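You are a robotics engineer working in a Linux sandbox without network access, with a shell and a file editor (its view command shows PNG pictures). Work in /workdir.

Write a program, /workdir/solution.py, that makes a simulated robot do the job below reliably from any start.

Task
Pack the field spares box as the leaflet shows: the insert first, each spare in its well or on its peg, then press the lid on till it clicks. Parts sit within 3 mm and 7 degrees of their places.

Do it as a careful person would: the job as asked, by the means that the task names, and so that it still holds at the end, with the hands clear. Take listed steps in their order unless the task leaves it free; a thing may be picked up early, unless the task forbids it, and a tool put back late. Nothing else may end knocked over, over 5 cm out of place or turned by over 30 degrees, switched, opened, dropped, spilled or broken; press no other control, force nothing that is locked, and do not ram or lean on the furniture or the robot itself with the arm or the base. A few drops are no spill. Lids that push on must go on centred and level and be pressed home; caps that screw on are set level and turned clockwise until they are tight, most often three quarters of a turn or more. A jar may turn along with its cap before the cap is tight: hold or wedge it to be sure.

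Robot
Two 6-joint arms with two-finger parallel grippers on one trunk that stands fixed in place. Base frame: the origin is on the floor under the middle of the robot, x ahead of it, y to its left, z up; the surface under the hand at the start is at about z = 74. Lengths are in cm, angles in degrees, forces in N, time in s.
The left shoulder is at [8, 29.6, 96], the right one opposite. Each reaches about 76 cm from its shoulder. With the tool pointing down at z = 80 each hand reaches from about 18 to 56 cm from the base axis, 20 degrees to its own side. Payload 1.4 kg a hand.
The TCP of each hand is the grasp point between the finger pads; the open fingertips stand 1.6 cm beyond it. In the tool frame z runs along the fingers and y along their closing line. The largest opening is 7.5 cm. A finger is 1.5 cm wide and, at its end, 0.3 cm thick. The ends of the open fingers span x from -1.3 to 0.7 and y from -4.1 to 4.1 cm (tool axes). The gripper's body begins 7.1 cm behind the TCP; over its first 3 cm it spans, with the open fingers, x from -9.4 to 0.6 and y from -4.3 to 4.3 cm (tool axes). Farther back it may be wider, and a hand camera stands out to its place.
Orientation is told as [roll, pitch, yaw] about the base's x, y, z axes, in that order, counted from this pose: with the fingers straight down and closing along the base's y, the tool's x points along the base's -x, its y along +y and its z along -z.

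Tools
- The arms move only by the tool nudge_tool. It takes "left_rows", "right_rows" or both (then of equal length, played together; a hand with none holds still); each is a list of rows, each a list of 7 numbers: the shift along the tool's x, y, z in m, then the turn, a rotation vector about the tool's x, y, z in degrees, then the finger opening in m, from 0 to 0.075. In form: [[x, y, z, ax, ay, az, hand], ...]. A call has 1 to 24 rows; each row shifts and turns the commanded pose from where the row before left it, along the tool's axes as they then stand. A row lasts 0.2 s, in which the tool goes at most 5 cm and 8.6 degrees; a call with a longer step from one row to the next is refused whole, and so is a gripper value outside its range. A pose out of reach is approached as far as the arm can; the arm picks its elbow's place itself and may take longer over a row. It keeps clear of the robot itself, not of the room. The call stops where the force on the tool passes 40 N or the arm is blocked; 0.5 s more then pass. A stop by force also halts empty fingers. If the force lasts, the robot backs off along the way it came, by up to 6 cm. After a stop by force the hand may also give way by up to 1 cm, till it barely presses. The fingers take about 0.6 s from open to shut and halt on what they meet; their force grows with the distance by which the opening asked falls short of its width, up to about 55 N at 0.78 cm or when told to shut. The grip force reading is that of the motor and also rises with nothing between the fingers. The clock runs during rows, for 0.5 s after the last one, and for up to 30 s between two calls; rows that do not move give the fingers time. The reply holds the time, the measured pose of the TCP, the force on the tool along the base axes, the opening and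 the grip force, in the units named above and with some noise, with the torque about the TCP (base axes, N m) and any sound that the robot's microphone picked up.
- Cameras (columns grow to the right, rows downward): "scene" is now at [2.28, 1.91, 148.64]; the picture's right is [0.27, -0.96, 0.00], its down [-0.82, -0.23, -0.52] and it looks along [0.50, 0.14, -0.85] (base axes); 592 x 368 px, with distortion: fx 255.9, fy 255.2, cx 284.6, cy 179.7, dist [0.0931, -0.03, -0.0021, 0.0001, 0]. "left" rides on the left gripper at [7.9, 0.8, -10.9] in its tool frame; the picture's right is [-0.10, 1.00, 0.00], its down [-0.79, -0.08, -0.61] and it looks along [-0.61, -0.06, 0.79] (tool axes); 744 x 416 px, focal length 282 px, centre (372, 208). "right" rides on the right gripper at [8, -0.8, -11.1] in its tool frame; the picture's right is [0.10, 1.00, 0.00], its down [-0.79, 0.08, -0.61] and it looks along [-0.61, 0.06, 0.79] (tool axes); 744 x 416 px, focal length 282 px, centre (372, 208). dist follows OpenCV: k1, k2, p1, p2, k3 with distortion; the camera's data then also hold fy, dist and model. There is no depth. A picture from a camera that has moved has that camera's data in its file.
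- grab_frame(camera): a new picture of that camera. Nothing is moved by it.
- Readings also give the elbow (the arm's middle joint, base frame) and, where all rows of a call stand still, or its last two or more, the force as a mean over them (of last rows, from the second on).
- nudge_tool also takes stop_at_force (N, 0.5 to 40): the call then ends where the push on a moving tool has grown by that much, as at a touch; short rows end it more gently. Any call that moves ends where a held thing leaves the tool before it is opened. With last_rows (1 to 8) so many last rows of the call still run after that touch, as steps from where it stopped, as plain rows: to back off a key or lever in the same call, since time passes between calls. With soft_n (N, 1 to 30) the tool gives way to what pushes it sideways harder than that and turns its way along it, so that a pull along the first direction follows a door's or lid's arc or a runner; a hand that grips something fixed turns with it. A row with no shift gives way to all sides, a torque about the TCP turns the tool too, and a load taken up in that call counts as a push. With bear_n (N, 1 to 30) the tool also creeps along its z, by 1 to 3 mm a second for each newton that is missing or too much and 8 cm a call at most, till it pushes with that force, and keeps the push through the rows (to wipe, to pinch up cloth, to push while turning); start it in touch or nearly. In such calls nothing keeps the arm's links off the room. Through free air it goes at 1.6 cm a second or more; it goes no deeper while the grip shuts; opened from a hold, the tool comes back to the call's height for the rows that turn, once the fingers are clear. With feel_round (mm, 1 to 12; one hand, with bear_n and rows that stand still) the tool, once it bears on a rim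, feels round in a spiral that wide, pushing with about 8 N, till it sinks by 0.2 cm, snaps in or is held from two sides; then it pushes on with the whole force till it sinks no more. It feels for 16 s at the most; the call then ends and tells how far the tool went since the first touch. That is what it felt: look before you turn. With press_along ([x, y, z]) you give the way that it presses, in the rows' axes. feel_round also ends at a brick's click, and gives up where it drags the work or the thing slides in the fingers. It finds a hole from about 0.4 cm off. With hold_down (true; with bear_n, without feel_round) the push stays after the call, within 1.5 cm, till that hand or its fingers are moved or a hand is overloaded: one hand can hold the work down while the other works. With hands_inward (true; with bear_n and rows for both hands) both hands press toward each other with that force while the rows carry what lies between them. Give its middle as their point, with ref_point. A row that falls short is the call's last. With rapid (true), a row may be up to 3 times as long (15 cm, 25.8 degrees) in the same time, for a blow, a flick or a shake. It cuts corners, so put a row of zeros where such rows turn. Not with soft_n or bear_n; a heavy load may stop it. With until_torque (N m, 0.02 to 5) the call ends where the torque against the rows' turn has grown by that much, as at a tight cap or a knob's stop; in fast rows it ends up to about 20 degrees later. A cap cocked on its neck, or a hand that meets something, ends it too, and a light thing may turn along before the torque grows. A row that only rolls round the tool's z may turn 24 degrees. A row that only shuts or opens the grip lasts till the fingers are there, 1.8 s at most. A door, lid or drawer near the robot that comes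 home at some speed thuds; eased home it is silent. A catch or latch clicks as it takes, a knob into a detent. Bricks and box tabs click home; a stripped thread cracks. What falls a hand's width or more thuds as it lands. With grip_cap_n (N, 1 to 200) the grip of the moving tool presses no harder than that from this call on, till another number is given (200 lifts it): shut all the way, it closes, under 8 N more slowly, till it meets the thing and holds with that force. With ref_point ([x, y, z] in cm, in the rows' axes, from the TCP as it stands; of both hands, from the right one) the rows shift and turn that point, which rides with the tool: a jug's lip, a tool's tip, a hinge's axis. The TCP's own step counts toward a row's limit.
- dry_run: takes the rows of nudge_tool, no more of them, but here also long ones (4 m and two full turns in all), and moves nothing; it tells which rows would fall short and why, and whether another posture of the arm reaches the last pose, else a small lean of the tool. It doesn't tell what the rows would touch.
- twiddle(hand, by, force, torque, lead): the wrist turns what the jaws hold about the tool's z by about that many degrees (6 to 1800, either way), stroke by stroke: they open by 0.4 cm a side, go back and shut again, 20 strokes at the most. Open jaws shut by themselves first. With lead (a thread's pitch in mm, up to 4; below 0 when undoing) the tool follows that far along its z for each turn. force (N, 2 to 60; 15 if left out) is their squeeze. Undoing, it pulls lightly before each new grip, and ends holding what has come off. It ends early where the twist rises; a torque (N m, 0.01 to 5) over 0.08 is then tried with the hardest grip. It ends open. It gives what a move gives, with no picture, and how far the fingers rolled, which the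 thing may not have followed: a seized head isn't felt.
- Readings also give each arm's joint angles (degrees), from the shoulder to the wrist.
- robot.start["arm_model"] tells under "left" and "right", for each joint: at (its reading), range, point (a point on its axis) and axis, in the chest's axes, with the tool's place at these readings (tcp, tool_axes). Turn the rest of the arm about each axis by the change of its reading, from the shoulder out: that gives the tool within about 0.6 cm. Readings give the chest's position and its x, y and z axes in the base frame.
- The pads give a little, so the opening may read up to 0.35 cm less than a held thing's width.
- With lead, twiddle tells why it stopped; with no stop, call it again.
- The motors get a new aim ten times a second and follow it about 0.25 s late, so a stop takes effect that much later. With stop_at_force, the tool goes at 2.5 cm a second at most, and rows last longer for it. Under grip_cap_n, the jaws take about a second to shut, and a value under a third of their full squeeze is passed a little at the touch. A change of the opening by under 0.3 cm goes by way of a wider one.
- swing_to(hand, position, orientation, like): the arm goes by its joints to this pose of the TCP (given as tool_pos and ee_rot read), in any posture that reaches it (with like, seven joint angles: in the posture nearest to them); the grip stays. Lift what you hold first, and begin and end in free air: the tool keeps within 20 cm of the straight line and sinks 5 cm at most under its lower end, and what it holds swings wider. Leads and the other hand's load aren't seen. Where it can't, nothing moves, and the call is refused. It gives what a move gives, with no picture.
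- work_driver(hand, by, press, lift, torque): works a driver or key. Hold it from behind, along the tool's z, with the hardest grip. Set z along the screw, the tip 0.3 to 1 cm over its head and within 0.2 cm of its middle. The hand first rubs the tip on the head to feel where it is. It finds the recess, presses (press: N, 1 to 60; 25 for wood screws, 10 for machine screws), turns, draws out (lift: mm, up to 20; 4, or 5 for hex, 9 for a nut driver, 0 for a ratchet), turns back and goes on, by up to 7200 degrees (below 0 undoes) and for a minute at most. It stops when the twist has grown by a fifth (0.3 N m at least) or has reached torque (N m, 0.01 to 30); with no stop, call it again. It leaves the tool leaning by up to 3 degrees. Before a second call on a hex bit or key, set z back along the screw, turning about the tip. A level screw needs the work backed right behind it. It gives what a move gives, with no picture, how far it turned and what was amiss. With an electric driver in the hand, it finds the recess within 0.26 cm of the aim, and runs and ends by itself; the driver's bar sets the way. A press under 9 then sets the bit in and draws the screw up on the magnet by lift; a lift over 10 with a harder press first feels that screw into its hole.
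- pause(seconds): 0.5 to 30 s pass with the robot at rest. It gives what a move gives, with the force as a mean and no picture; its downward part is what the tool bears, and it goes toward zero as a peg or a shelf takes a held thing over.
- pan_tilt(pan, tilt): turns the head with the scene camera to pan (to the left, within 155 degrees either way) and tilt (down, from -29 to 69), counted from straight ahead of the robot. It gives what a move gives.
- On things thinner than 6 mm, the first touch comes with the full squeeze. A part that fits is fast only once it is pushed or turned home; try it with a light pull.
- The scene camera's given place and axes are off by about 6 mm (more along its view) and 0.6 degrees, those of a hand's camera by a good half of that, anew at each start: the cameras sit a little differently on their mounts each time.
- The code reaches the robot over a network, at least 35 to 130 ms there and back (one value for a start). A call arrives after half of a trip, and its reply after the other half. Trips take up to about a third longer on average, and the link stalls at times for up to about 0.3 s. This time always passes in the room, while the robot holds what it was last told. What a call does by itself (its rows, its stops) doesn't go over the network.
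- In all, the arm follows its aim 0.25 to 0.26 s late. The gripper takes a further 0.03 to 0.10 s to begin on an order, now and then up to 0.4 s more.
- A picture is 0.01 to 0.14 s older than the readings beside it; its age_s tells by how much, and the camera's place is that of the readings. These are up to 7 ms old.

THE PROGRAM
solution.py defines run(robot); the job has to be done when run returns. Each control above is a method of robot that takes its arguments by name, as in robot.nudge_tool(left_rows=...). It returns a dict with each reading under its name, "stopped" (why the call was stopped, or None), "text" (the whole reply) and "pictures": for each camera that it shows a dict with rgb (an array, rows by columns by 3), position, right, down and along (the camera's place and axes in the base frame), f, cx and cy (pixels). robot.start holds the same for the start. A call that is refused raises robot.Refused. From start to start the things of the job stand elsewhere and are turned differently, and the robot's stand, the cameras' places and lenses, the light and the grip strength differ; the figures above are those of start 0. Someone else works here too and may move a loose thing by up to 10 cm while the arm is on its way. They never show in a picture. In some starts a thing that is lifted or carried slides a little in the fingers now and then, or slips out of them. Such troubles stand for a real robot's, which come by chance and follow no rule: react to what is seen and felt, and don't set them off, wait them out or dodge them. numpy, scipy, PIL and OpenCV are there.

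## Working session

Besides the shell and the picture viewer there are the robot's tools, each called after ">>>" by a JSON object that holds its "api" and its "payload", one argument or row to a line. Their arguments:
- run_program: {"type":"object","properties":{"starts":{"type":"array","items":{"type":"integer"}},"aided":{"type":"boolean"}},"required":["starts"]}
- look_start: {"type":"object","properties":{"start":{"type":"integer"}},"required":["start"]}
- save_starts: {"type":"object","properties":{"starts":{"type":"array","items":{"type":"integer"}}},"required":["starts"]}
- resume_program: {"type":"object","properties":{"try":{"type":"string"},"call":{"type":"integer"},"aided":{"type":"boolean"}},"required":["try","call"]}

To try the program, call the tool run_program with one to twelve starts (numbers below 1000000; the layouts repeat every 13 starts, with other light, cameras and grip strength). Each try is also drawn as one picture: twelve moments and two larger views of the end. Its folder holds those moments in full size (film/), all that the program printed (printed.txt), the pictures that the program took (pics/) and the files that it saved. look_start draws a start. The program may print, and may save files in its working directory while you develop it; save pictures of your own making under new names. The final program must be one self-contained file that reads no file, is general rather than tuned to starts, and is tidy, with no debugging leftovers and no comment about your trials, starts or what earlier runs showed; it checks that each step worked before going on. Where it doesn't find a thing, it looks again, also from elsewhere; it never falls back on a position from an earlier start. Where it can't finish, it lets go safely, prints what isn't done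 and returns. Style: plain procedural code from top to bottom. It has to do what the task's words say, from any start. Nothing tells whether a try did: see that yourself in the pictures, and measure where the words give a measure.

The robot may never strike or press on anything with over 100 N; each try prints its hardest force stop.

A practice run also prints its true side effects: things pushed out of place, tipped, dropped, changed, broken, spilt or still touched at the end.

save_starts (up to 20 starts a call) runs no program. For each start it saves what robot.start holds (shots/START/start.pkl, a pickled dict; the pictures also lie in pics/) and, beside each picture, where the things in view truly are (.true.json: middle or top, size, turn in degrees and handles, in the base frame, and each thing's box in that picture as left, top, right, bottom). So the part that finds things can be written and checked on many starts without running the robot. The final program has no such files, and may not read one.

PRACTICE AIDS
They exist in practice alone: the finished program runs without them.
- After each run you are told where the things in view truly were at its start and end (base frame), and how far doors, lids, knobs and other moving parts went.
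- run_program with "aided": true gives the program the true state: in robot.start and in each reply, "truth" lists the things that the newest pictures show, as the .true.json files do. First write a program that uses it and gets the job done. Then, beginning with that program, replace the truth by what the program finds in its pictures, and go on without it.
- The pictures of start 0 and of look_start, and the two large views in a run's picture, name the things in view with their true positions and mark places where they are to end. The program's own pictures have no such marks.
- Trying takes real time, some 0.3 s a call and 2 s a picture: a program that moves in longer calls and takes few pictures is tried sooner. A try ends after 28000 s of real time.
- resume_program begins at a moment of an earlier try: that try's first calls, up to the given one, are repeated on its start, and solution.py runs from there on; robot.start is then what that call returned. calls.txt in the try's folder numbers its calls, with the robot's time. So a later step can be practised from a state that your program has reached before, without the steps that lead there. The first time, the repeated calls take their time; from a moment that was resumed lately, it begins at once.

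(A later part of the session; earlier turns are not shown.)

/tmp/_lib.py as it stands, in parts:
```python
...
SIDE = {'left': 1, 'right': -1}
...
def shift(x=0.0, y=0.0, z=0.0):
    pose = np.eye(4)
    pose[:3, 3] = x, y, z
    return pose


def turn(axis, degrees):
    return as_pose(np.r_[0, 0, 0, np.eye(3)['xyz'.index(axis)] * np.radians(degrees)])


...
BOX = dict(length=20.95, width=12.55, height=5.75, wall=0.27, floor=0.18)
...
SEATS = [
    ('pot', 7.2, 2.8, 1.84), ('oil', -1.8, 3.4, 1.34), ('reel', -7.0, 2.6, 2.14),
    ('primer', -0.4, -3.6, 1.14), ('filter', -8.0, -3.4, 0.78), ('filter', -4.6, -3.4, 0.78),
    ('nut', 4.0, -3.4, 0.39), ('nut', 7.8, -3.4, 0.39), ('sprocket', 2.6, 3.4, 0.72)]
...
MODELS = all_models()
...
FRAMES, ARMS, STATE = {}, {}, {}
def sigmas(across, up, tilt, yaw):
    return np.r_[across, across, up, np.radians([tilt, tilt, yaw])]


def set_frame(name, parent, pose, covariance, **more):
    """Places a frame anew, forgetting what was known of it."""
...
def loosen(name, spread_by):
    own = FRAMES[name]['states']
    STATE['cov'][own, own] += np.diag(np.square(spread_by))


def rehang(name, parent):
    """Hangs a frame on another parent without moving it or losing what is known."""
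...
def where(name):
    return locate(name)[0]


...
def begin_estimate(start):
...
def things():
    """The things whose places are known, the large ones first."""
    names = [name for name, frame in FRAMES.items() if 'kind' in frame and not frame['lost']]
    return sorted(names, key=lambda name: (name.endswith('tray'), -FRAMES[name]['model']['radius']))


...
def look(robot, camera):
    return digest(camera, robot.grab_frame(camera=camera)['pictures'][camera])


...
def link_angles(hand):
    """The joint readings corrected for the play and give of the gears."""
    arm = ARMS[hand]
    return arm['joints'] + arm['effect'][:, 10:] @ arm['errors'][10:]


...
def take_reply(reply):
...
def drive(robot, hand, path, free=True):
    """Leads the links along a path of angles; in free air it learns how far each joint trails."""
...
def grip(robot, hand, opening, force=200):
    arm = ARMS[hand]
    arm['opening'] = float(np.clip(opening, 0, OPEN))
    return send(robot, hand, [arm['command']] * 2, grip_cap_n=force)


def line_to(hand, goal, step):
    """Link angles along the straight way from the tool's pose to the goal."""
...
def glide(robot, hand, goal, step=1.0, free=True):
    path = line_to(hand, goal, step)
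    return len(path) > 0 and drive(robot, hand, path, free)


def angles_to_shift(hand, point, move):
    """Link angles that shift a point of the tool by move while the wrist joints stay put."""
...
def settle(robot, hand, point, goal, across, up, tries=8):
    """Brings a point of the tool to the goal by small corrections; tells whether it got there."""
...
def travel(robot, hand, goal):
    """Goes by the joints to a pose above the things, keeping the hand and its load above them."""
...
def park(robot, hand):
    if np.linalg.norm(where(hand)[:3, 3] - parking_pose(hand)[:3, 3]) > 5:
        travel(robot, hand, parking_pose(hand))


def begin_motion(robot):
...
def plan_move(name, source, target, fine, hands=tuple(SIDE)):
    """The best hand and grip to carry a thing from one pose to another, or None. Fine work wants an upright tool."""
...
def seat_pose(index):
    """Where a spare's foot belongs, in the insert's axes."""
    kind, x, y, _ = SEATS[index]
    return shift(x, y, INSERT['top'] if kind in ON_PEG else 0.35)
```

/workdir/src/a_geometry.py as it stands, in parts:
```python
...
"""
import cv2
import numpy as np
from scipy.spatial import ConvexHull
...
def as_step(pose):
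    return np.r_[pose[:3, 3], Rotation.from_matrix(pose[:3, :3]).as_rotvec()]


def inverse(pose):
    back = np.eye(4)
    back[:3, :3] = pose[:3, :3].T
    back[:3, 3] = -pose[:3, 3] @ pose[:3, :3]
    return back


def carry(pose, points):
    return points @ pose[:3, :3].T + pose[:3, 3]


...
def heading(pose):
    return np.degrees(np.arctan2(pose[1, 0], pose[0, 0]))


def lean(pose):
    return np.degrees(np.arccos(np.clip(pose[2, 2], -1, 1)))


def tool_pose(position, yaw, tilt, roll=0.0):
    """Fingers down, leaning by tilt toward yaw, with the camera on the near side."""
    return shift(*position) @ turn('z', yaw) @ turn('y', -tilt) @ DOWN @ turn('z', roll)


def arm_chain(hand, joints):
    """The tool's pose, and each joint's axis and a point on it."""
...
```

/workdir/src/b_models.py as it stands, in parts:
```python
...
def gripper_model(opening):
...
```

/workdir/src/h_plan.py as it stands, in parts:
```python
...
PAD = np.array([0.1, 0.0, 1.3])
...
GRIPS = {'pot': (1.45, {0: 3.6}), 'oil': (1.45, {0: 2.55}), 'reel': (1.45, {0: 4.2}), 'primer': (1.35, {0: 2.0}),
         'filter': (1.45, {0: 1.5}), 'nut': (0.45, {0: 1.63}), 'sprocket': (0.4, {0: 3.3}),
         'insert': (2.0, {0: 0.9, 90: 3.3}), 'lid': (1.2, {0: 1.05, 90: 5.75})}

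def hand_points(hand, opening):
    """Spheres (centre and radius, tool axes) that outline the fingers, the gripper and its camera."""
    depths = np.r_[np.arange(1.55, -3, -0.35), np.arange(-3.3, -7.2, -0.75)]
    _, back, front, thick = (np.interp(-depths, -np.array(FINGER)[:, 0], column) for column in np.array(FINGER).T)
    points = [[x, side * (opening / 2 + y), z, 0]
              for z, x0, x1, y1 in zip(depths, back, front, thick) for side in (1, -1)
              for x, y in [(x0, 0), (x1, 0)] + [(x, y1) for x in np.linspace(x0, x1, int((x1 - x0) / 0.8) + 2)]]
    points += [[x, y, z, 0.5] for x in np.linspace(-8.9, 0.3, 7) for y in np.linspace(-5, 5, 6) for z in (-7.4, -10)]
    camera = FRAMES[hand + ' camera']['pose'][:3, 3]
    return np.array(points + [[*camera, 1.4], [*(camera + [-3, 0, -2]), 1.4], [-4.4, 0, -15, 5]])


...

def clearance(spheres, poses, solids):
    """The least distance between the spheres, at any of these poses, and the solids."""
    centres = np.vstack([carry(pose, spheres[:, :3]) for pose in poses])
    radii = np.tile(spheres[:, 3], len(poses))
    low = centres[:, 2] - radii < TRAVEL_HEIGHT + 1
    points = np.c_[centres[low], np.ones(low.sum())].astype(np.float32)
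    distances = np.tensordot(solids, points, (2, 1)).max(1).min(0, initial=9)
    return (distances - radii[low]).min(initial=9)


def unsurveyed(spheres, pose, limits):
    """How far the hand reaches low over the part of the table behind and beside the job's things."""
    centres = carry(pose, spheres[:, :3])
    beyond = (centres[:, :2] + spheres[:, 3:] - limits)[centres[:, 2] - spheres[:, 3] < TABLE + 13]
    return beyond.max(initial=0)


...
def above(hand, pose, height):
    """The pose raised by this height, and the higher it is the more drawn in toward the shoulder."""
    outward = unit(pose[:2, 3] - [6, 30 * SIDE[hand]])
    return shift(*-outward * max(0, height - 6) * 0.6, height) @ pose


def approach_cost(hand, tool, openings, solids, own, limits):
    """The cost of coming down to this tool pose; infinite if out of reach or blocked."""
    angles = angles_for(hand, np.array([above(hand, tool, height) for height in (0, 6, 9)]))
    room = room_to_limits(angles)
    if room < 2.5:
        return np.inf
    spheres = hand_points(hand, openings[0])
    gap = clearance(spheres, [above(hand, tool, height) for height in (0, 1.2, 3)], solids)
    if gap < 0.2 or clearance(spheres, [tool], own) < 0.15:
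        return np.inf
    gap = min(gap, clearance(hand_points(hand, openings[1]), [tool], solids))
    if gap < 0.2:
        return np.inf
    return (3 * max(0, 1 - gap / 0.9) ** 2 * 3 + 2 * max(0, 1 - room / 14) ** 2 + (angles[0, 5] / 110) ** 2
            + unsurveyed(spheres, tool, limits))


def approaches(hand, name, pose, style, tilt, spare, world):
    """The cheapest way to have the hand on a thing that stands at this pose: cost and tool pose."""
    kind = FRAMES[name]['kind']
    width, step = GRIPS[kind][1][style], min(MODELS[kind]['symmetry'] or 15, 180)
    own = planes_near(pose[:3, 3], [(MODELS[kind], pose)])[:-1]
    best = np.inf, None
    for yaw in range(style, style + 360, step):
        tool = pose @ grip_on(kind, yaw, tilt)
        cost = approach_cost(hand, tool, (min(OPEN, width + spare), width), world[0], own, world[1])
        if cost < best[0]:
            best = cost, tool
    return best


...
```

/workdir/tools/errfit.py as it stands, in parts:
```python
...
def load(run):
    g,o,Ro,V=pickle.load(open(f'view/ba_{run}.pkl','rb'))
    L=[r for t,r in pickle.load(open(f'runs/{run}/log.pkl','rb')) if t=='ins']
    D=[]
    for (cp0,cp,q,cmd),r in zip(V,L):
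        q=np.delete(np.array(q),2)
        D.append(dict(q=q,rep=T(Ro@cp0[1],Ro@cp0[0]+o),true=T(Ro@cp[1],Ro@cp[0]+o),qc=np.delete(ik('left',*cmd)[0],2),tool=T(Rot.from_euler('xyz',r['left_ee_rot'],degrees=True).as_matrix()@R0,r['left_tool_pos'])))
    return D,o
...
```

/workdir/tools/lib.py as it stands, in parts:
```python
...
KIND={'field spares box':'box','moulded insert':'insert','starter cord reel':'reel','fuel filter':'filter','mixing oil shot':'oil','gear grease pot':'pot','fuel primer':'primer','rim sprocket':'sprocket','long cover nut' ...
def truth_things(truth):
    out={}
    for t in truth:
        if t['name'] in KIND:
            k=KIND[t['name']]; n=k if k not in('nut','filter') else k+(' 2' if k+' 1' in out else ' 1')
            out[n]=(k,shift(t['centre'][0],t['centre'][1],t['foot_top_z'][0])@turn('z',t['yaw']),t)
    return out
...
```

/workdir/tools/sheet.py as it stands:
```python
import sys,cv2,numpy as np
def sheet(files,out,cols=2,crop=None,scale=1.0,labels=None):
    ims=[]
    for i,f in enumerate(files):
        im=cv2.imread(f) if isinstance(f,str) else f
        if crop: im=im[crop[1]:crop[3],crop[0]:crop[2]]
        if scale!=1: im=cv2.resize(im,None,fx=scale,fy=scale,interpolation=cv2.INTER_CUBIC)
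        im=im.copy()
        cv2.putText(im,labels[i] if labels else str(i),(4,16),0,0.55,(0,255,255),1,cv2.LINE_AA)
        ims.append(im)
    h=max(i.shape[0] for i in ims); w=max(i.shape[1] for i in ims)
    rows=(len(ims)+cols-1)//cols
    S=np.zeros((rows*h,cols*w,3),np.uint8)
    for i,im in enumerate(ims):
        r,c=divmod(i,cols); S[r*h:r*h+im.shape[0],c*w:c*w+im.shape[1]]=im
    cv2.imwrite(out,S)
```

```bash
cd /workdir; cat >> tools/lib.py <<'E'
def layout_truth(s):
    import json
    out={}
    T=pickle.load(open('tools/layouts.pkl','rb'))[s%13]
    extra=[t for f in glob.glob(f'shots/{s%13}/pics/*.true.json') for t in json.load(open(f))['things']]
    for f in glob.glob(f'runs/010_start{s%13 if s%13!=1 else 14}/log.pkl'):
        if not {'picking tray','lid tray'}<={t['name'] for t in T+extra}: extra+=[t for _,d in pickle.load(open(f,'rb')) for t in d['truth']]
    trays={t['name']:t for t in extra+T if t['name'] in('picking tray','lid tray')}
    return [t for t in T if t['name'] in KIND]+list(trays.values())
def place_truth(truth,sig=None):
    for n,(k,T,t) in truth_things(truth).items(): set_frame(n,None,T,sigmas(.04,.02,.1,.4) if sig is None else sig,model=MODELS[k],kind=k,lost=False)
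    for t in truth:
        if t['name'] in('picking tray','lid tray'): set_frame(t['name'],None,shift(*t['centre'][:2],74)@turn('z',t['yaw']),sigmas(.1,.02,.1,.5),model=MODELS[t['name']],kind=t['name'],lost=False)
E
cat > tools/plan_test.py <<'E'
exec(open('/workdir/tools/lib.py').read())
def setup(s):
    d=pickle.load(open(f'shots/{s}/start.pkl','rb')); begin_estimate(d)
    for h in SIDE: ARMS[h]['errors'][:]=0
    place_truth(layout_truth(s))
for s in map(int,sys.argv[1:]):
    setup(s); t0=time.time(); txt=str(len(things()))
    def show(n,p): return f" {n[:3]}:"+(f"{p['hand'][0]}{p['tilt']}/{p['cost']:.1f}" if p else 'NONE')
    tgt=where('box')@shift(z=BOX['floor']); p=plan_move('insert',where('insert'),tgt,True); txt+=show('insert',p); FRAMES['insert']['pose']=tgt
    used=set()
    for i,(k,*_) in enumerate(SEATS):
        n=[n for n in things() if FRAMES[n]['kind']==k and n not in used][0]; used.add(n); tgt=where('insert')@seat_pose(i)
        p=plan_move(n,where(n),tgt,True); txt+=show(n,p)
        if not p or p['cost']>5:
            st=shift(29,-2,74); a=plan_move(n,where(n),st,False); b=plan_move(n,st,tgt,True); txt+='('+show('',a)+show('',b)+')'
        FRAMES[n]['pose']=tgt
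    p=plan_move('lid',where('lid'),where('box')@shift(z=5.2),True); txt+=show('lid',p)
    print(s,f'{time.time()-t0:.0f}s',txt,flush=True)
E
export OMP_NUM_THREADS=1 OPENBLAS_NUM_THREADS=1; timeout 500 python3 tools/plan_test.py 0 1 2 3 4 5 6 > /tmp/o1 2>&1 & timeout 500 python3 tools/plan_test.py 7 8 9 10 11 12 >/tmp/o2 2>&1; wait; cat /tmp/o1 /tmp/o2
```

```text
0 34s 14 ins:l8/0.3 pot:NONE( :r51/1.3 :l-8/4.8) oil:l36/10.7( :r24/0.3 :l0/3.0) ree:l36/10.5( :l36/0.6 :l0/5.6) pri:r55/17.0( :r16/2.2 :l16/5.3) fil:l24/5.5( :l0/0.0 :l24/5.5) fil:l36/9.1( :r8/0.0 :l16/5.7) nut:l0/7.5( :l0/4.5 :l0/7.5) nut:l36/10.0( :r0/4.5 :l0/7.5) spr:l0/8.2( :r0/5.6 :l0/7.2) lid:l30/3.6
1 31s 14 ins:l8/0.7 pot:l51/18.2( :r30/1.4 :l-8/4.3) oil:NONE( :r8/0.1 :l0/4.4) ree:l30/8.2( :l0/0.2 :l30/7.8) pri:NONE( :r16/0.1 :l0/4.8) fil:l24/5.3( :l0/0.0 :l24/5.3) fil:l24/7.7( :r16/0.1 :l16/5.5) nut:l8/7.4( :l0/4.5 :l8/7.4) nut:NONE( :NONE :l0/6.6) spr:l0/8.1( :r0/5.6 :l0/8.0) lid:l30/4.1
2 25s 14 ins:l8/0.4 pot:l30/7.8( :r0/0.0 :l30/7.8) oil:l42/9.9( :r0/0.1 :l16/4.0) ree:l30/7.9( :l30/0.4 :l30/7.9) pri:l0/4.9 fil:l0/4.2 fil:l8/7.9( :l36/2.1 :l0/5.1) nut:NONE( :r8/4.9 :l0/7.0) nut:NONE( :r42/5.5 :l0/7.5) spr:l42/14.1( :l42/6.4 :l16/9.1) lid:l30/3.5
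3 31s 14 ins:l0/0.1 pot:l42/10.3( :l42/0.9 :l-8/4.5) oil:l24/5.7( :r0/0.0 :l0/3.0) ree:l0/6.0( :r0/0.0 :l0/5.3) pri:r55/16.1( :r55/1.5 :l16/5.4) fil:r16/5.5( :r8/0.0 :l0/3.8) fil:r24/6.3( :r16/0.1 :l8/5.1) nut:l51/17.6( :r0/4.5 :l0/6.8) nut:NONE( :r0/4.5 :l16/7.8) spr:l0/7.4( :l0/5.6 :l0/7.4) lid:l30/3.6
4 33s 14 ins:l8/0.7 pot:l36/10.5( :l24/0.3 :l-8/4.3) oil:l0/3.9 ree:l30/7.7( :l30/0.4 :l30/7.7) pri:NONE( :NONE :l0/4.7) fil:l24/5.9( :l8/0.5 :l24/5.3) fil:NONE( :r47/1.1 :l0/4.7) nut:l8/7.4( :l0/4.5 :l8/7.4) nut:l0/6.7( :r0/4.5 :l0/6.6) spr:l42/14.5( :r8/5.6 :l0/8.1) lid:l42/7.5
5 29s 14 ins:l0/0.1 pot:l-8/4.6 oil:l24/10.3( :l42/1.1 :l0/3.0) ree:r51/16.1( :r0/0.1 :l0/5.3) pri:r55/16.2( :r16/0.1 :l16/5.4) fil:l0/4.6 fil:r16/5.6( :r0/0.0 :l8/5.1) nut:NONE( :r42/5.4 :l0/6.8) nut:l42/11.4( :r0/4.5 :l16/7.8) spr:NONE( :l42/6.4 :l0/7.4) lid:l30/3.7
6 35s 14 ins:l16/1.3 pot:l36/8.2( :r0/0.0 :l36/8.2) oil:l8/3.6 ree:NONE( :r0/0.0 :l0/5.4) pri:l0/7.3( :l0/0.3 :l0/7.1) fil:l-8/5.2( :l24/0.4 :l0/3.5) fil:l8/4.8 nut:l30/10.7( :l30/5.1 :l30/10.6) nut:l42/11.8( :l0/4.5 :l42/11.8) spr:NONE( :l0/5.6 :NONE) lid:NONE
7 34s 14 ins:l0/0.6 pot:NONE( :r0/0.0 :l-8/4.1) oil:l55/16.9( :r24/0.6 :l8/3.6) ree:l30/8.6( :r30/0.7 :l30/7.9) pri:NONE( :r55/1.5 :l0/5.1) fil:l51/13.3( :l51/1.3 :l24/5.3) fil:l16/5.5( :r0/0.0 :l16/5.5) nut:l8/7.4( :l0/4.5 :l8/7.4) nut:l0/6.6( :l0/4.5 :l0/6.6) spr:l0/8.4( :r0/5.6 :l0/7.7) lid:l30/4.3
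8 31s 14 ins:l8/0.8 pot:l47/13.1( :r51/2.1 :l30/8.1) oil:r42/9.9( :r0/0.0 :l16/4.4) ree:r47/14.0( :r36/0.6 :l-8/7.2) pri:l0/5.1( :l0/0.0 :l0/5.1) fil:NONE( :l30/0.4 :l0/3.7) fil:l36/8.8( :r0/0.0 :l8/5.2) nut:l8/7.1( :l8/4.5 :l8/7.1) nut:l16/7.9( :l8/4.5 :l16/7.9) spr:l24/9.7( :r0/5.6 :l24/9.7) lid:l24/2.3
9 28s 14 ins:l0/0.3 pot:l30/7.9( :r8/0.2 :l-8/5.4) oil:r51/13.2( :r51/1.3 :l0/3.1) ree:r51/15.8( :r24/0.3 :l0/5.3) pri:l55/16.2( :r0/0.0 :l16/5.6) fil:l0/3.6 fil:r42/10.5( :r42/0.9 :l8/4.9) nut:l16/8.1( :r16/4.7 :l16/7.9) nut:NONE( :NONE :l30/9.2) spr:l0/7.6( :r0/5.6 :l0/7.6) lid:l30/3.9
10 25s 14 ins:l0/0.3 pot:r0/5.7( :r8/0.0 :l-8/4.4) oil:r8/3.7 ree:l30/7.8( :r16/0.2 :l30/7.7) pri:NONE( :r0/0.0 :l0/4.6) fil:l24/5.4( :r0/0.0 :l-8/5.1) fil:l36/10.6( :l36/0.7 :l0/4.7) nut:l8/7.7( :l16/4.6 :l8/7.4) nut:r42/11.7( :l24/4.8 :l0/6.7) spr:l36/12.1( :l36/6.2 :r0/7.4) lid:l30/3.9
11 36s 14 ins:l0/0.1 pot:r42/10.4( :r8/0.0 :l-8/4.0) oil:l24/5.5( :l24/0.4 :l0/3.1) ree:NONE( :r0/0.0 :l0/5.9) pri:r55/16.2( :r55/1.5 :l16/5.4) fil:l51/14.1( :l51/2.2 :l24/5.3) fil:l16/5.7( :l16/0.1 :l0/4.9) nut:l36/11.1( :r0/4.5 :l8/7.6) nut:l30/9.4( :r0/4.5 :l0/6.9) spr:r24/9.8( :r8/5.6 :l0/7.3) lid:l30/3.6
12 38s 14 ins:l8/0.3 pot:l30/8.5( :l24/1.0 :l30/7.8) oil:l24/5.9( :l24/0.9 :l16/4.0) ree:l36/9.0( :l42/0.9 :l30/7.8) pri:l0/5.7( :l0/1.4 :l0/4.3) fil:l0/6.1( :l16/1.1 :l0/3.9) fil:l8/5.5( :l8/0.3 :l0/5.1) nut:l16/9.6( :l36/5.2 :l0/7.1) nut:l0/7.5( :l0/4.5 :l0/7.4) spr:NONE( :r51/7.2 :l16/9.1) lid:l36/5.1
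```

```bash
cd /workdir; python3 - <<'E'
s=open('src/h_plan.py').read()
a=s.index('def clearance'); b=s.index('def unsurveyed')
s=s[:a]+'''def clearance(spheres, poses, solids, floor=-np.inf):
    """The least distance between the solids and the spheres at any of these poses, lifted to the floor if below it."""
    centres = np.vstack([carry(pose, spheres[:, :3]) for pose in poses])
    radii = np.tile(spheres[:, 3], len(poses))
    centres[:, 2] = np.maximum(centres[:, 2], floor)
    low = centres[:, 2] - radii < TRAVEL_HEIGHT - 1
    points = np.c_[centres[low], np.ones(low.sum())].astype(np.float32)
    distances = np.tensordot(solids, points, (2, 1)).max(1).min(0, initial=9)
    return (distances - radii[low]).min(initial=9)


'''+s[b:]
a=s.index('    spheres = hand_points(hand, openings[0])'); b=s.index('def approaches')
s=s[:a]+'''    spheres = hand_points(hand, openings[0])
    if clearance(spheres, [tool], solids) < 0.15 or clearance(spheres, [tool], own) < 0.15:
        return np.inf
    floor = carry(tool, PAD)[2] + 0.2
    gap = min(clearance(spheres, [above(hand, tool, height) for height in (0, 1.2, 3)], solids, floor),
              clearance(hand_points(hand, openings[1]), [tool], solids, floor))
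    if gap < 0.15:
        return np.inf
    return (9 * max(0, 1 - gap / 0.8) ** 2 + 2 * max(0, 1 - room / 14) ** 2 + (angles[0, 5] / 110) ** 2
            + unsurveyed(spheres, tool, limits))


'''+s[b:]
s=s.replace('''def hand_points(hand, opening):
    """Spheres (centre and radius, tool axes) that outline the fingers, the gripper and its camera."""
''','''@functools.lru_cache(maxsize=None)
def gripper_points(opening):
''').replace('''    camera = FRAMES[hand + ' camera']['pose'][:3, 3]
    return np.array(points + [[*camera, 1.4], [*(camera + [-3, 0, -2]), 1.4], [-4.4, 0, -15, 5]])
''','''    return np.array(points + [[-4.4, 0, -15, 5]])


def hand_points(hand, opening):
    """Spheres (centre and radius, tool axes) that outline the fingers, the gripper and its camera."""
    camera = FRAMES[hand + ' camera']['pose'][:3, 3]
    return np.r_[gripper_points(opening), [[*camera, 1.4], [*(camera + [-3, 0, -2]), 1.4]]]
''')
open('src/h_plan.py','w').write(s)
s=open('src/a_geometry.py').read()
s=s.replace('import cv2\n','import functools\n\nimport cv2\n')
open('src/a_geometry.py','w').write(s)
E
cat > tools/dev.py <<'E'
# ---- development harness (not part of the final program)
import pickle,time,os
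np.set_printoptions(precision=2,suppress=True,linewidth=190)
DEV=dict(n=0,log=[],truth=None,t0=time.time())
KIND={'field spares box':'box','moulded insert':'insert','starter cord reel':'reel','fuel filter':'filter','mixing oil shot':'oil','gear grease pot':'pot','fuel primer':'primer','rim sprocket':'sprocket','long cover nut':'nut','spares box lid':'lid'}
def say(*a): print(f"[{DEV['n']} {STATE['reply']['clock']:.0f}s]" if 'reply' in STATE else '',*a,flush=True)
class Spy:
    def __init__(s,robot): s.r=robot; s.start=robot.start; s.Refused=robot.Refused
    def __getattr__(s,k):
        def call(**kw):
            r=getattr(s.r,k)(**kw); DEV['n']+=1
            if r.get('truth'): DEV['truth']=r['truth']
            DEV['log'].append((DEV['n'],k,kw,{a:b for a,b in r.items() if a!='pictures'},{h:ARMS[h]['command'].copy() for h in ARMS}))
            if r.get('stopped') or any(w in r.get('text','').lower() for w in('click','thud','sound','out of reach','crack')): say('TEXT',r.get('stopped'),[l for l in r['text'].split('\n') if not l.startswith(('left_','right_','chest','head','clock','left joints','right joints'))])
            return r
        return call
_digest=digest
def snapshot(): return dict(FRAMES={n:{k:v for k,v in f.items() if k!='model'} for n,f in FRAMES.items()},ARMS=ARMS,STATE={k:v for k,v in STATE.items() if k not in('shots',)},n=DEV['n'])
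def restore(d):
    FRAMES.clear(); FRAMES.update(d['FRAMES']); ARMS.update(d['ARMS']); STATE.update(d['STATE']); DEV['n']=d['n']
    for n,f in FRAMES.items():
        if 'kind' in f: f['model']=MODELS[f['kind']]
        if n in ARMS: f['model']=gripper_model(ARMS[n].get('width',7.5))
def digest(camera,picture):
    os.makedirs('dev',exist_ok=True)
    s=snapshot(); s['STATE']=dict(s['STATE']); k=2*len(ARM_SPREAD)+6*len(FRAMES); s['STATE']['cov']=STATE['cov'][:k,:k]; s['STATE'].pop('reply',None)
    pickle.dump(dict(s,camera=camera,picture=picture,truth=DEV['truth']),open(f"dev/{DEV['n']:04d}.pkl",'wb'))
    shot=_digest(camera,picture)
    say('look',camera,' '.join(f"{n[:3]}{'' if shot['status'].get(n,'seen')=='seen' else '?!'}:{f['edge_match']*10:.0f}{min(9,f['colour_match']*10):.0f}/{f['surprise']:.0f}" for n,f in shot['fits'].items() if f and shot['status'].get(n)!='hidden' and not n.endswith('tray')))
    return shot
def checkpoint(tag): pickle.dump(snapshot(),open(f"cp_{DEV['n']}_{tag}.pkl",'wb')); say('CHECKPOINT',tag)
def dump(): pickle.dump(DEV['log'],open('calls.pkl','wb'))
def place_truth(truth):
    seen={}
    for t in truth:
        k=KIND.get(t['name'],t['name'])
        if k in MODELS:
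            seen[k]=seen.get(k,0)+1; n=k if k not in('nut','filter') else f'{k} {seen[k]}'
            if n not in FRAMES: set_frame(n,None,shift(*t['centre'][:2],t['foot_top_z'][0])@turn('z',t['yaw']),sigmas(.3,.03 if k in('box','insert','lid') else .2,.1,2),model=MODELS[k],kind=k,lost=False)
def true_of(name):
    c=where(name)[:3,3]; T=[t for t in DEV['truth'] if KIND.get(t['name'])==FRAMES[name]['kind']]
    if T: t=min(T,key=lambda t:np.hypot(*(t['centre'][:2]-c[:2]))); return f"true {t['centre'][:2]} z{t['foot_top_z'][0]} yaw{t['yaw']} tilt{t['tilt']} | est {c} yaw{heading(where(name)):.1f} tilt{lean(where(name)):.1f}"
E
cat > tools/mk.sh <<'E'
#!/bin/bash
# mk.sh [extra files...]: builds solution.py from src plus development files
cd /workdir; cat src/[a-z]_*.py "$@" > solution.py; python3 -c "import ast;ast.parse(open('solution.py').read())" && wc -l solution.py
E
chmod +x tools/mk.sh
cat > src/j_handle.py <<'E'
# ---------------------------------------------------------------- picking and placing

ORIGIN = np.zeros(3)


def pick_up(robot, name, plan):
    """Grips a thing and lifts it above the others; tells whether it is in the hand."""
    hand, kind = plan['hand'], FRAMES[name]['kind']
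    ARMS[hand]['opening'] = plan['opening']
    over_top = MODELS[kind]['size'][2] - GRIPS[kind][0] + 1.0
    travel(robot, hand, above(hand, where(name) @ plan['pick'], 9))
    for height in (over_top, 0):
        if look(robot, hand)['status'].get(name) != 'seen':
            return False
        goal = above(hand, where(name) @ plan['pick'], height)
        glide(robot, hand, goal)
        settle(robot, hand, PAD, carry(goal, PAD), 0.15, 0.15 + height / 5, 3)
    look(robot, hand)
    settle(robot, hand, PAD, carry(where(name) @ plan['pick'], PAD), 0.1, 0.1, 3)
    say('grasp err', as_step(inverse(where(name) @ plan['pick']) @ where(hand)) * [1, 1, 1, 57, 57, 57], true_of(name))
    grip(robot, hand, 0, 200 if kind in ('insert', 'lid') else 25)
    say('width', ARMS[hand]['width'], plan['width'], STATE['reply'][hand + '_gripper_force'])
    if abs(ARMS[hand]['width'] - plan['width'] + 0.1) > 0.4:
        return False
    loosen(name, sigmas(0.1, 0.02, 1.5, 2))
    rehang(name, hand)
    before = FRAMES[name]['pose']
    glide(robot, hand, above(hand, where(hand), 4), free=False)
    shot = look(robot, hand)
    say('in hand change', as_step(inverse(before) @ FRAMES[name]['pose']) * [1, 1, 1, 57, 57, 57], true_of(name))
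    glide(robot, hand, above(hand, where(name) @ plan['pick'], 5), 2)
    return shot['status'].get(name) == 'seen'


def arc_miss(hand, name, goal):
    """Where a held thing's foot would pass the goal's height if the shoulder alone lowered it, from the goal."""
    foot = where(name)[:3, 3]
    _, axes, points = arm_chain(hand, link_angles(hand))
    way = np.cross(axes[1], foot - points[1])
    return foot + way * (goal[2, 3] - foot[2]) / way[2] - goal[:3, 3], way


def line_up(robot, hand, name, goal, tolerance, tries=12):
    """Holds a thing just over the goal, placed so that lowering the shoulder takes it there."""
    reach = MODELS[FRAMES[name]['kind']]['radius']
    for attempt in range(tries):
        foot = FRAMES[name]['pose'][:3, 3]
        miss, way = arc_miss(hand, name, goal)
        off = as_step(inverse(goal) @ where(name))
        askew = np.hypot(*off[3:5]) * reach > 0.12 + 0.02 * attempt or abs(off[5]) * reach > (0.06 if reach > 5 else 0.5)
        say('   line', attempt, miss[:2] * 10, f'h {off[2]:.2f}', np.degrees(off[3:]), 'lag', ARMS[hand]['command'] - link_angles(hand))
        level = 0.2 < off[2] < 0.7
        if np.hypot(*miss[:2]) < tolerance and level and not askew:
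            return True
        hover = goal[:3, 3] + way / way[2] * (off[2] if level and not askew else 0.45)
        if askew:
            wanted = goal.copy()
            wanted[:3, 3] = hover
            path = line_to(hand, wanted @ inverse(FRAMES[name]['pose']), 9)
        else:
            path = [angles_to_shift(hand, foot, hover - where(name)[:3, 3])]
            if level:
                path[0][1] = link_angles(hand)[1]
        drive(robot, hand, path)
    return False


def dip(robot, hand, name, goal, depth):
    """Lowers a held thing by the shoulder alone to this depth below the goal; returns the depth reached."""
    way = arc_miss(hand, name, goal)[1]
    start = link_angles(hand)
    angle = np.degrees((goal[2, 3] - depth - where(name)[2, 3]) / way[2])
    drive(robot, hand, [start + [0, angle * share, 0, 0, 0, 0] for share in np.linspace(0.2, 1, 5)], free=False)
    return goal[2, 3] - where(name)[2, 3]


def let_go(robot, hand, name, plan, parent):
    grip(robot, hand, plan['width'] + 0.8)
    rehang(name, parent)
    glide(robot, hand, above(hand, where(hand), 3.5), 0.7)
    glide(robot, hand, above(hand, where(hand), 5.5), 2)


E
cat > ex8.py <<'E'
def boot(robot):
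    begin_estimate(robot.start); begin_motion(robot); DEV['truth']=robot.start['truth']
    for h in SIDE: park(robot,h)
    take_reply(robot.pan_tilt(pan=12,tilt=56)); r=robot.grab_frame(camera='scene'); place_truth(r['truth']); place_truth([t for t in robot.start['truth'] if t['name'].endswith('tray')]); digest('scene',r['pictures']['scene'])
    for h,s in (('right',-1),('left',1)):
        for p,yaw,t in (([32,10,94],10,8),([45,14,92],0,18)) if h=='right' else (([36,24,95],0,12),([46,17,92],-10,18),([44,34,90],20,12)):
            travel(robot,h,tool_pose((p[0],p[1]*s,p[2]),yaw,t)); r=robot.grab_frame(camera=h); place_truth([t for t in r['truth'] if t['name'].endswith('tray')]); digest(h,r['pictures'][h])
        if h=='right': park(robot,h)
def put_in(robot,name,plan,parent,seat,entry,tol):
    hand=plan['hand']; rel=seat@plan['place']@inverse(plan['pick'])
    mouth=lambda: where(parent)@shift(z=entry)@rel
    tool=lambda h: above(hand,where(parent)@rel@inverse(FRAMES[name]['pose']),h)
    travel(robot,hand,tool(9)); look(robot,hand)
    glide(robot,hand,tool(entry+1.2)); look(robot,hand)
    for attempt in range(4):
        for k in range(3):
            ok=line_up(robot,hand,name,mouth(),tol); look(robot,hand); m=arc_miss(hand,name,mouth())[0]
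            say('  after look',m*10,ok)
            if np.hypot(*m[:2])<tol*1.3: break
        checkpoint('hover')
        d=dip(robot,hand,name,mouth(),.6); off=as_step(inverse(mouth())@where(name)); say('DIP',name,f'{d:.2f}',off[:2]*10,'lag',ARMS[hand]['command']-link_angles(hand),STATE['reply'][hand+'_wrist_force'])
        loosen('box',sigmas(.15,0,0,.5)); look(robot,hand); off=as_step(inverse(mouth())@where(name)); say('   seen',off*[10,10,1,57,57,57],true_of(name))
        if -off[2]>.25: break
        glide(robot,hand,shift(z=.8)@where(hand),free=False)
    else: return False
    glide(robot,hand,shift(z=where(parent)[2,3]+rel[2,3]-where(name)[2,3]-.25)@where(hand),.5,free=False)
    loosen('box',sigmas(.15,0,0,.5)); look(robot,hand); say('DOWN',as_step(inverse(where(parent)@rel)@where(name))*[10,10,1,57,57,57],true_of(name))
    let_go(robot,hand,name,plan,parent); loosen('box',sigmas(.15,0,0,.5))
    set_frame(name,parent,rel,sigmas(.06,.05,.2 if name=='insert' else 1,.5 if name=='insert' else 8))
    look(robot,hand); say('SEATED',name,as_step(inverse(rel)@FRAMES[name]['pose'])*[10,10,10,57,57,57],true_of(name)); return True
def job(robot):
    boot(robot); checkpoint('boot')
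    steps=[('insert','box',shift(z=BOX['floor']),BOX['height']-BOX['floor'],.05)]; used=set()
    for i,(k,*_) in enumerate(SEATS):
        n=[n for n in things() if FRAMES[n]['kind']==k and n not in used][0]; used.add(n); steps.append((n,'insert',seat_pose(i),1.3 if k in ON_PEG else 1.07,.025))
    for name,parent,seat,entry,tol in steps:
        plan=plan_move(name,where(name),where(parent)@seat,True)
        if not plan or plan['tilt']>37: say('skip',name); continue
        say('=====',name,plan['hand'],plan['tilt'],plan['cost']); park(robot,[h for h in SIDE if h!=plan['hand']][0])
        if not pick_up(robot,name,plan): say('PICK FAILED'); return
        checkpoint('held')
        if not put_in(robot,name,plan,parent,seat,entry,tol): say('PUT FAILED'); return
        checkpoint('done')
def run(robot):
    try: job(Spy(robot))
    finally: dump()
E
tools/mk.sh tools/dev.py ex8.py
```

```text
1254 solution.py
```

>>> {"api": "run_program", "payload": {
  "starts": [12,4],
  "aided": true
}}

```text
start 12: the program ran to its end; ended at 175 s after 168 calls; force stops 0; side effects: spares insert is still touched; picture: runs/011_start12/film.png
truly, at the start (base frame, cm): field spares box middle [54.4, 26.1, 76.9], turned -89.0 degrees; moulded insert middle [50.4, 51.1, 76.4], turned -90.0 degrees; starter cord reel middle [67.2, 12.9, 75.5], turned 113.0 degrees; fuel filter middle [42.6, 27.5, 75.8], turned -111.0 degrees; fuel filter middle [42.5, 33.9, 75.8], turned -152.0 degrees; mixing oil shot middle [51.0, -1.6, 76.4], turned 178.0 degrees; gear grease pot middle [58.6, 5.7, 76.0], turned -126.0 degrees; fuel primer middle [45.2, 4.6, 75.9], turned 176.0 degrees; rim sprocket middle [70.8, -4.1, 74.6], turned 147.0 degrees; long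 cover nut middle [41.8, 1.0, 74.8], turned -82.0 degrees; long cover nut middle [36.7, 16.5, 74.8], turned 177.0 degrees; spares box lid middle [64.3, 51.1, 75.7], turned -90.0 degrees; picking tray middle [54.5, -2.5, 74.6], turned -90.0 degrees
truly, at the end (base frame, cm): field spares box middle [55.1, 6.6, 76.9], turned -89.0 degrees; moulded insert middle [55.5, 26.2, 82.9], turned -89.0 degrees; starter cord reel middle [67.2, 12.9, 75.5], turned 113.0 degrees; fuel filter middle [42.6, 27.5, 75.8], turned -111.0 degrees; fuel filter middle [42.5, 33.9, 75.8], turned -152.0 degrees; mixing oil shot middle [51.7, -13.9, 76.4], turned 179.0 degrees; gear grease pot middle [59.2, -6.5, 76.0], turned -125.0 degrees; fuel primer middle [45.8, -7.8, 75.9], turned 177.0 degrees; rim sprocket middle [70.8, -4.1, 74.6], turned 147.0 degrees; long cover nut middle [41.8, 1.0, 74.8], turned -82.0 degrees; long cover nut middle [36.7, 16.5, 74.8], turned 177.0 degrees; spares box lid middle [64.3, 51.1, 75.7], turned -90.0 degrees; lid tray middle [57.4, 51.1, 74.6], turned -90.0 degrees; field spares leaflet middle [83.0, 23.0, 87.3], turned -90.0 degrees; picking tray middle [55.2, -14.9, 74.6], turned -89.0 degrees
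after look [0.46 0.87 0.  ] False
[146 154s]    line 0 [0.46 0.87] h 0.05 [-0.25 -0.19  0.09] lag [ 0.34 -2.18 -1.01 -0.22  0.05 -0.04]
[147 156s]    line 1 [ 2.54 -0.43] h 0.55 [ 0.91 -0.34 -0.03] lag [ 0.84 -1.15 -0.47  1.2   0.09  0.04]
[148 157s]    line 2 [-3.41 -1.2 ] h -0.01 [-1.45 -0.05 -0.18] lag [ 0.75 -0.07  0.45  0.03  0.02  0.07]
[149 157s]    line 3 [-0.53 -0.53] h 0.19 [-0.43 -0.13  0.01] lag [-0.38 -1.47 -0.23 -1.47  0.02 -0.04]
[150 158s]    line 4 [1.02 0.79] h 0.21 [-0.22 -0.13  0.12] lag [-0.29 -2.16  0.25 -0.51  0.03  0.09]
[151 159s]    line 5 [ 1.13 -0.18] h 0.48 [ 0.39 -0.23 -0.01] lag [ 0.78  0.96 -2.21  1.32  0.1   0.08]
[152 160s]    line 6 [-0.61 -0.26] h 0.16 [-0.3  -0.13  0.02] lag [ 0.19 -0.73 -0.46 -0.25  0.01  0.01]
[153 160s]    line 7 [-0.33 -0.41] h 0.18 [-0.23 -0.13  0.  ] lag [-0.37 -2.17 -0.29 -0.15  0.04  0.05]
[154 161s]    line 8 [-0.13 -0.59] h 0.18 [-0.26 -0.12 -0.02] lag [-0.43 -2.69  0.24 -0.5   0.05  0.06]
[155 162s]    line 9 [ 1.67 -1.05] h 0.44 [ 0.34 -0.21 -0.05] lag [-0.5  -2.93  0.61 -0.24  0.08  0.05]
[156 163s]    line 10 [ 0.83 -0.28] h 0.22 [-0.29 -0.12  0.07] lag [-0.52 -2.14  1.85 -1.35  0.01  0.01]
[157 164s]    line 11 [-1.55  0.36] h -0.12 [-1.13 -0.04  0.08] lag [-0.49 -1.02 -0.48 -0.16  0.07  0.11]
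[159 165s] look left box?!:10/3 lid:89/8 ins:89/0 pot?!:30/10 spr:99/0
[159 165s]   after look [ 0.3  -1.85  0.  ] False
[159 165s]    line 0 [ 0.3  -1.85] h 0.25 [-0.39 -0.14 -0.05] lag [ 0.55 -3.66  1.09 -0.72  0.13  0.11]
[160 167s]    line 1 [-2.34 -2.48] h 0.12 [-0.96 -0.09 -0.03] lag [-0.79 -0.6  -1.55  0.1   0.05 -0.06]
[161 168s]    line 2 [1.74 0.7 ] h 0.50 [ 0.35 -0.27  0.31] lag [-0.53 -3.03 -0.22 -1.26  0.09  0.09]
[162 168s]    line 3 [-0.25 -0.74] h 0.14 [-0.6  -0.17  0.07] lag [ 0.64 -4.14  1.29 -1.18  0.06  0.11]
[163 169s]    line 4 [ 0.22 -0.66] h 0.27 [-0.31 -0.18  0.12] lag [-0.65 -2.97 -0.58  0.25  0.02  0.01]
[164 170s]    line 5 [0.37 0.3 ] h 0.40 [-0.23 -0.18  0.21] lag [-0.6  -1.45  1.34 -0.66  0.04  0.07]
[165 170s] look left box?!:20/9 lid:99/2 ins:89/0 pot?!:30/11 spr:99/3
[165 170s]   after look [0.5  0.51 0.  ] True
[165 170s] CHECKPOINT hover
[166 173s] DIP insert 0.00 [-1.17  1.18] lag [ 0.09  1.29  0.61 -0.27  0.03  0.03] [0.3, -0.5, 1.6]
[167 173s] look left box?!:20/8 lid:89/4 ins:89/0 pot?!:20/18 spr:99/1
[167 173s]    seen [-1.35  0.74 -0.   -0.53 -0.2   0.29] true [54.3, 26.3] z79.7 yaw-89.0 tilt0 | est [54.57 26.32 79.75] yaw-88.4 tilt0.5
[168 175s] PUT FAILED

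start 4: the program ran to its end; ended at 497 s after 423 calls; force stops 0; side effects: spares nut1 is still touched; picture: runs/011_start4/film.png
truly, at the start (base frame, cm): field spares box middle [41.2, 28.8, 76.9], turned -161.0 degrees; moulded insert middle [50.7, 55.2, 76.4], turned -91.0 degrees; starter cord reel middle [66.1, 30.6, 75.5], turned 57.0 degrees; fuel filter middle [46.3, 14.8, 75.8], turned -87.0 degrees; fuel filter middle [69.6, -10.5, 75.8], turned 174.0 degrees; mixing oil shot middle [39.0, 11.2, 76.0], turned -148.0 degrees; gear grease pot middle [60.3, 18.4, 75.6], turned 160.0 degrees; fuel primer middle [71.0, 2.1, 75.5], turned 83.0 degrees; rim sprocket middle [54.0, -12.8, 74.6], turned -5.0 degrees; long cover nut middle [33.9, 4.0, 74.8], turned 94.0 degrees; long cover nut middle [40.0, 2.0, 74.8], turned 40.0 degrees; spares box lid middle [64.6, 55.0, 75.7], turned -91.0 degrees
truly, at the end (base frame, cm): field spares box middle [40.7, 29.4, 76.9], turned -164.0 degrees; moulded insert middle [40.5, 29.5, 76.4], turned -165.0 degrees; starter cord reel middle [47.9, 28.8, 76.2], turned 29.0 degrees; fuel filter middle [47.4, 34.8, 76.5], turned -150.0 degrees; fuel filter middle [69.6, -10.5, 75.8], turned 174.0 degrees; mixing oil shot middle [43.1, 26.7, 76.7], turned -28.0 degrees; gear grease pot middle [34.3, 24.9, 76.3], turned 60.0 degrees; fuel primer middle [71.0, 2.1, 75.5], turned 83.0 degrees; rim sprocket middle [54.0, -12.8, 74.6], turned -5.0 degrees; long cover nut middle [35.7, 31.7, 76.7], turned 75.0 degrees; long cover nut middle [33.0, 29.9, 78.2], turned 104.0 degrees; spares box lid middle [64.6, 55.0, 75.7], turned -91.0 degrees; lid tray middle [57.7, 55.1, 74.6], turned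 -91.0 degrees; picking tray middle [54.5, 2.5, 74.6], turned -90.0 degrees
-1.03  0.04 -0.21  0.62 -0.02  0.08]
[400 476s]    line 6 [ 0.37 -0.42] h 0.56 [2.57 1.92 0.05] lag [-1.08 -0.01 -0.19  0.68 -0.02  0.16]
[401 477s]    line 7 [ 0.36 -0.47] h 0.56 [2.5  2.06 0.16] lag [-1.08  0.    1.19  0.67  0.05  0.11]
[402 478s]    line 8 [ 0.18 -0.47] h 0.56 [2.57 2.14 0.15] lag [-1.16 -0.08  1.31  0.52 -0.05  0.16]
[403 479s]    line 9 [ 0.29 -0.58] h 0.57 [2.51 2.21 0.27] lag [-1.21  0.01 -0.14  0.64 -0.01  0.05]
[404 480s]    line 10 [ 0.23 -0.56] h 0.58 [2.39 2.51 0.47] lag [-1.11 -0.01  1.29  0.66  0.2   0.14]
[405 481s]    line 11 [-0.05 -0.93] h 0.62 [2.16 3.18 0.8 ] lag [-0.87  0.    1.28  0.63  0.58  0.2 ]
[407 482s] look left box:79/7 ins:69/5 pot:66/3 oil:79/1 nut:47/0
[407 482s]   after look [ 0.56 -1.03  0.  ] False
[407 482s]    line 0 [ 0.56 -1.03] h 0.63 [1.97 3.28 0.78] lag [-1.04 -0.06 -0.08  0.67  0.04  0.19]
[408 483s]    line 1 [ 0.03 -1.35] h 0.66 [1.92 3.61 0.99] lag [-1.12  0.02  1.32  0.57  0.21  0.09]
[409 484s]    line 2 [ 0.28 -1.44] h 0.67 [1.74 3.87 1.22] lag [-1.21  0.01 -0.18  0.73  0.2   0.09]
[410 485s]    line 3 [ 0.36 -1.53] h 0.68 [1.51 4.37 1.54] lag [-1.17 -0.    1.29  0.72  0.42  0.14]
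[411 486s]    line 4 [ 0.43 -1.99] h 0.70 [1.28 5.   1.89] lag [-1.18 -0.06  1.32  0.68  0.55  0.14]
[412 487s]    line 5 [ 0.72 -2.53] h 0.71 [0.89 5.74 2.35] lag [-1.21  1.99  1.21  0.88  0.7   0.1 ]
[413 488s]    line 6 [ 0.86 -3.02] h 0.76 [0.48 6.71 2.93] lag [-1.2   2.39  1.29  0.73  0.92  0.14]
[414 488s]    line 7 [ 0.55 -3.74] h 0.80 [0.14 7.83 3.63] lag [-1.26  2.85  1.33  0.68  1.03  0.09]
[415 489s]    line 8 [ 0.73 -5.06] h 0.92 [-0.47  9.62  4.71] lag [-1.13  3.31  1.44  0.63  1.73  0.05]
[416 490s]    line 9 [ 0.93 -6.55] h 1.05 [-1.19 12.04  5.96] lag [-1.01  3.34  1.65  0.56  2.32  0.23]
[417 491s]    line 10 [ 0.95 -8.94] h 1.25 [-2.19 15.12  7.7 ] lag [-0.95  3.59  1.74  0.66  3.02  0.07]
[418 492s]    line 11 [ -0.57 -13.01] h 0.24 [-1.09  3.07  0.38] lag [ 0.15 -1.47  0.41  0.3   4.24  0.26]
[420 493s] look left box:69/4 ins:79/8 ree:67/3 pot:57/5 oil:69/2 nut?!:35/2 nut:58/0
[420 493s]   after look [ 4.71 -9.01  0.  ] False
[420 493s] CHECKPOINT hover
[421 496s] DIP nut 2 -0.15 [-6.1  -8.47] lag [ 0.14  3.96  0.49  0.29  0.44 -0.23] [-0.6, 1.4, 16.5]
[422 496s] look left box:79/1 ins:79/6 ree:76/3 pot?!:47/1 oil:59/2 nut:35/3 nut:48/0
[422 496s]    seen [-6.85 -8.63  0.15 -0.8   3.5   6.95] true [33.1, 30.0] z76.6 yaw104.0 tilt7 | est [32.69 29.92 77.28] yaw82.7 tilt3.6
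[423 497s] PUT FAILED
```

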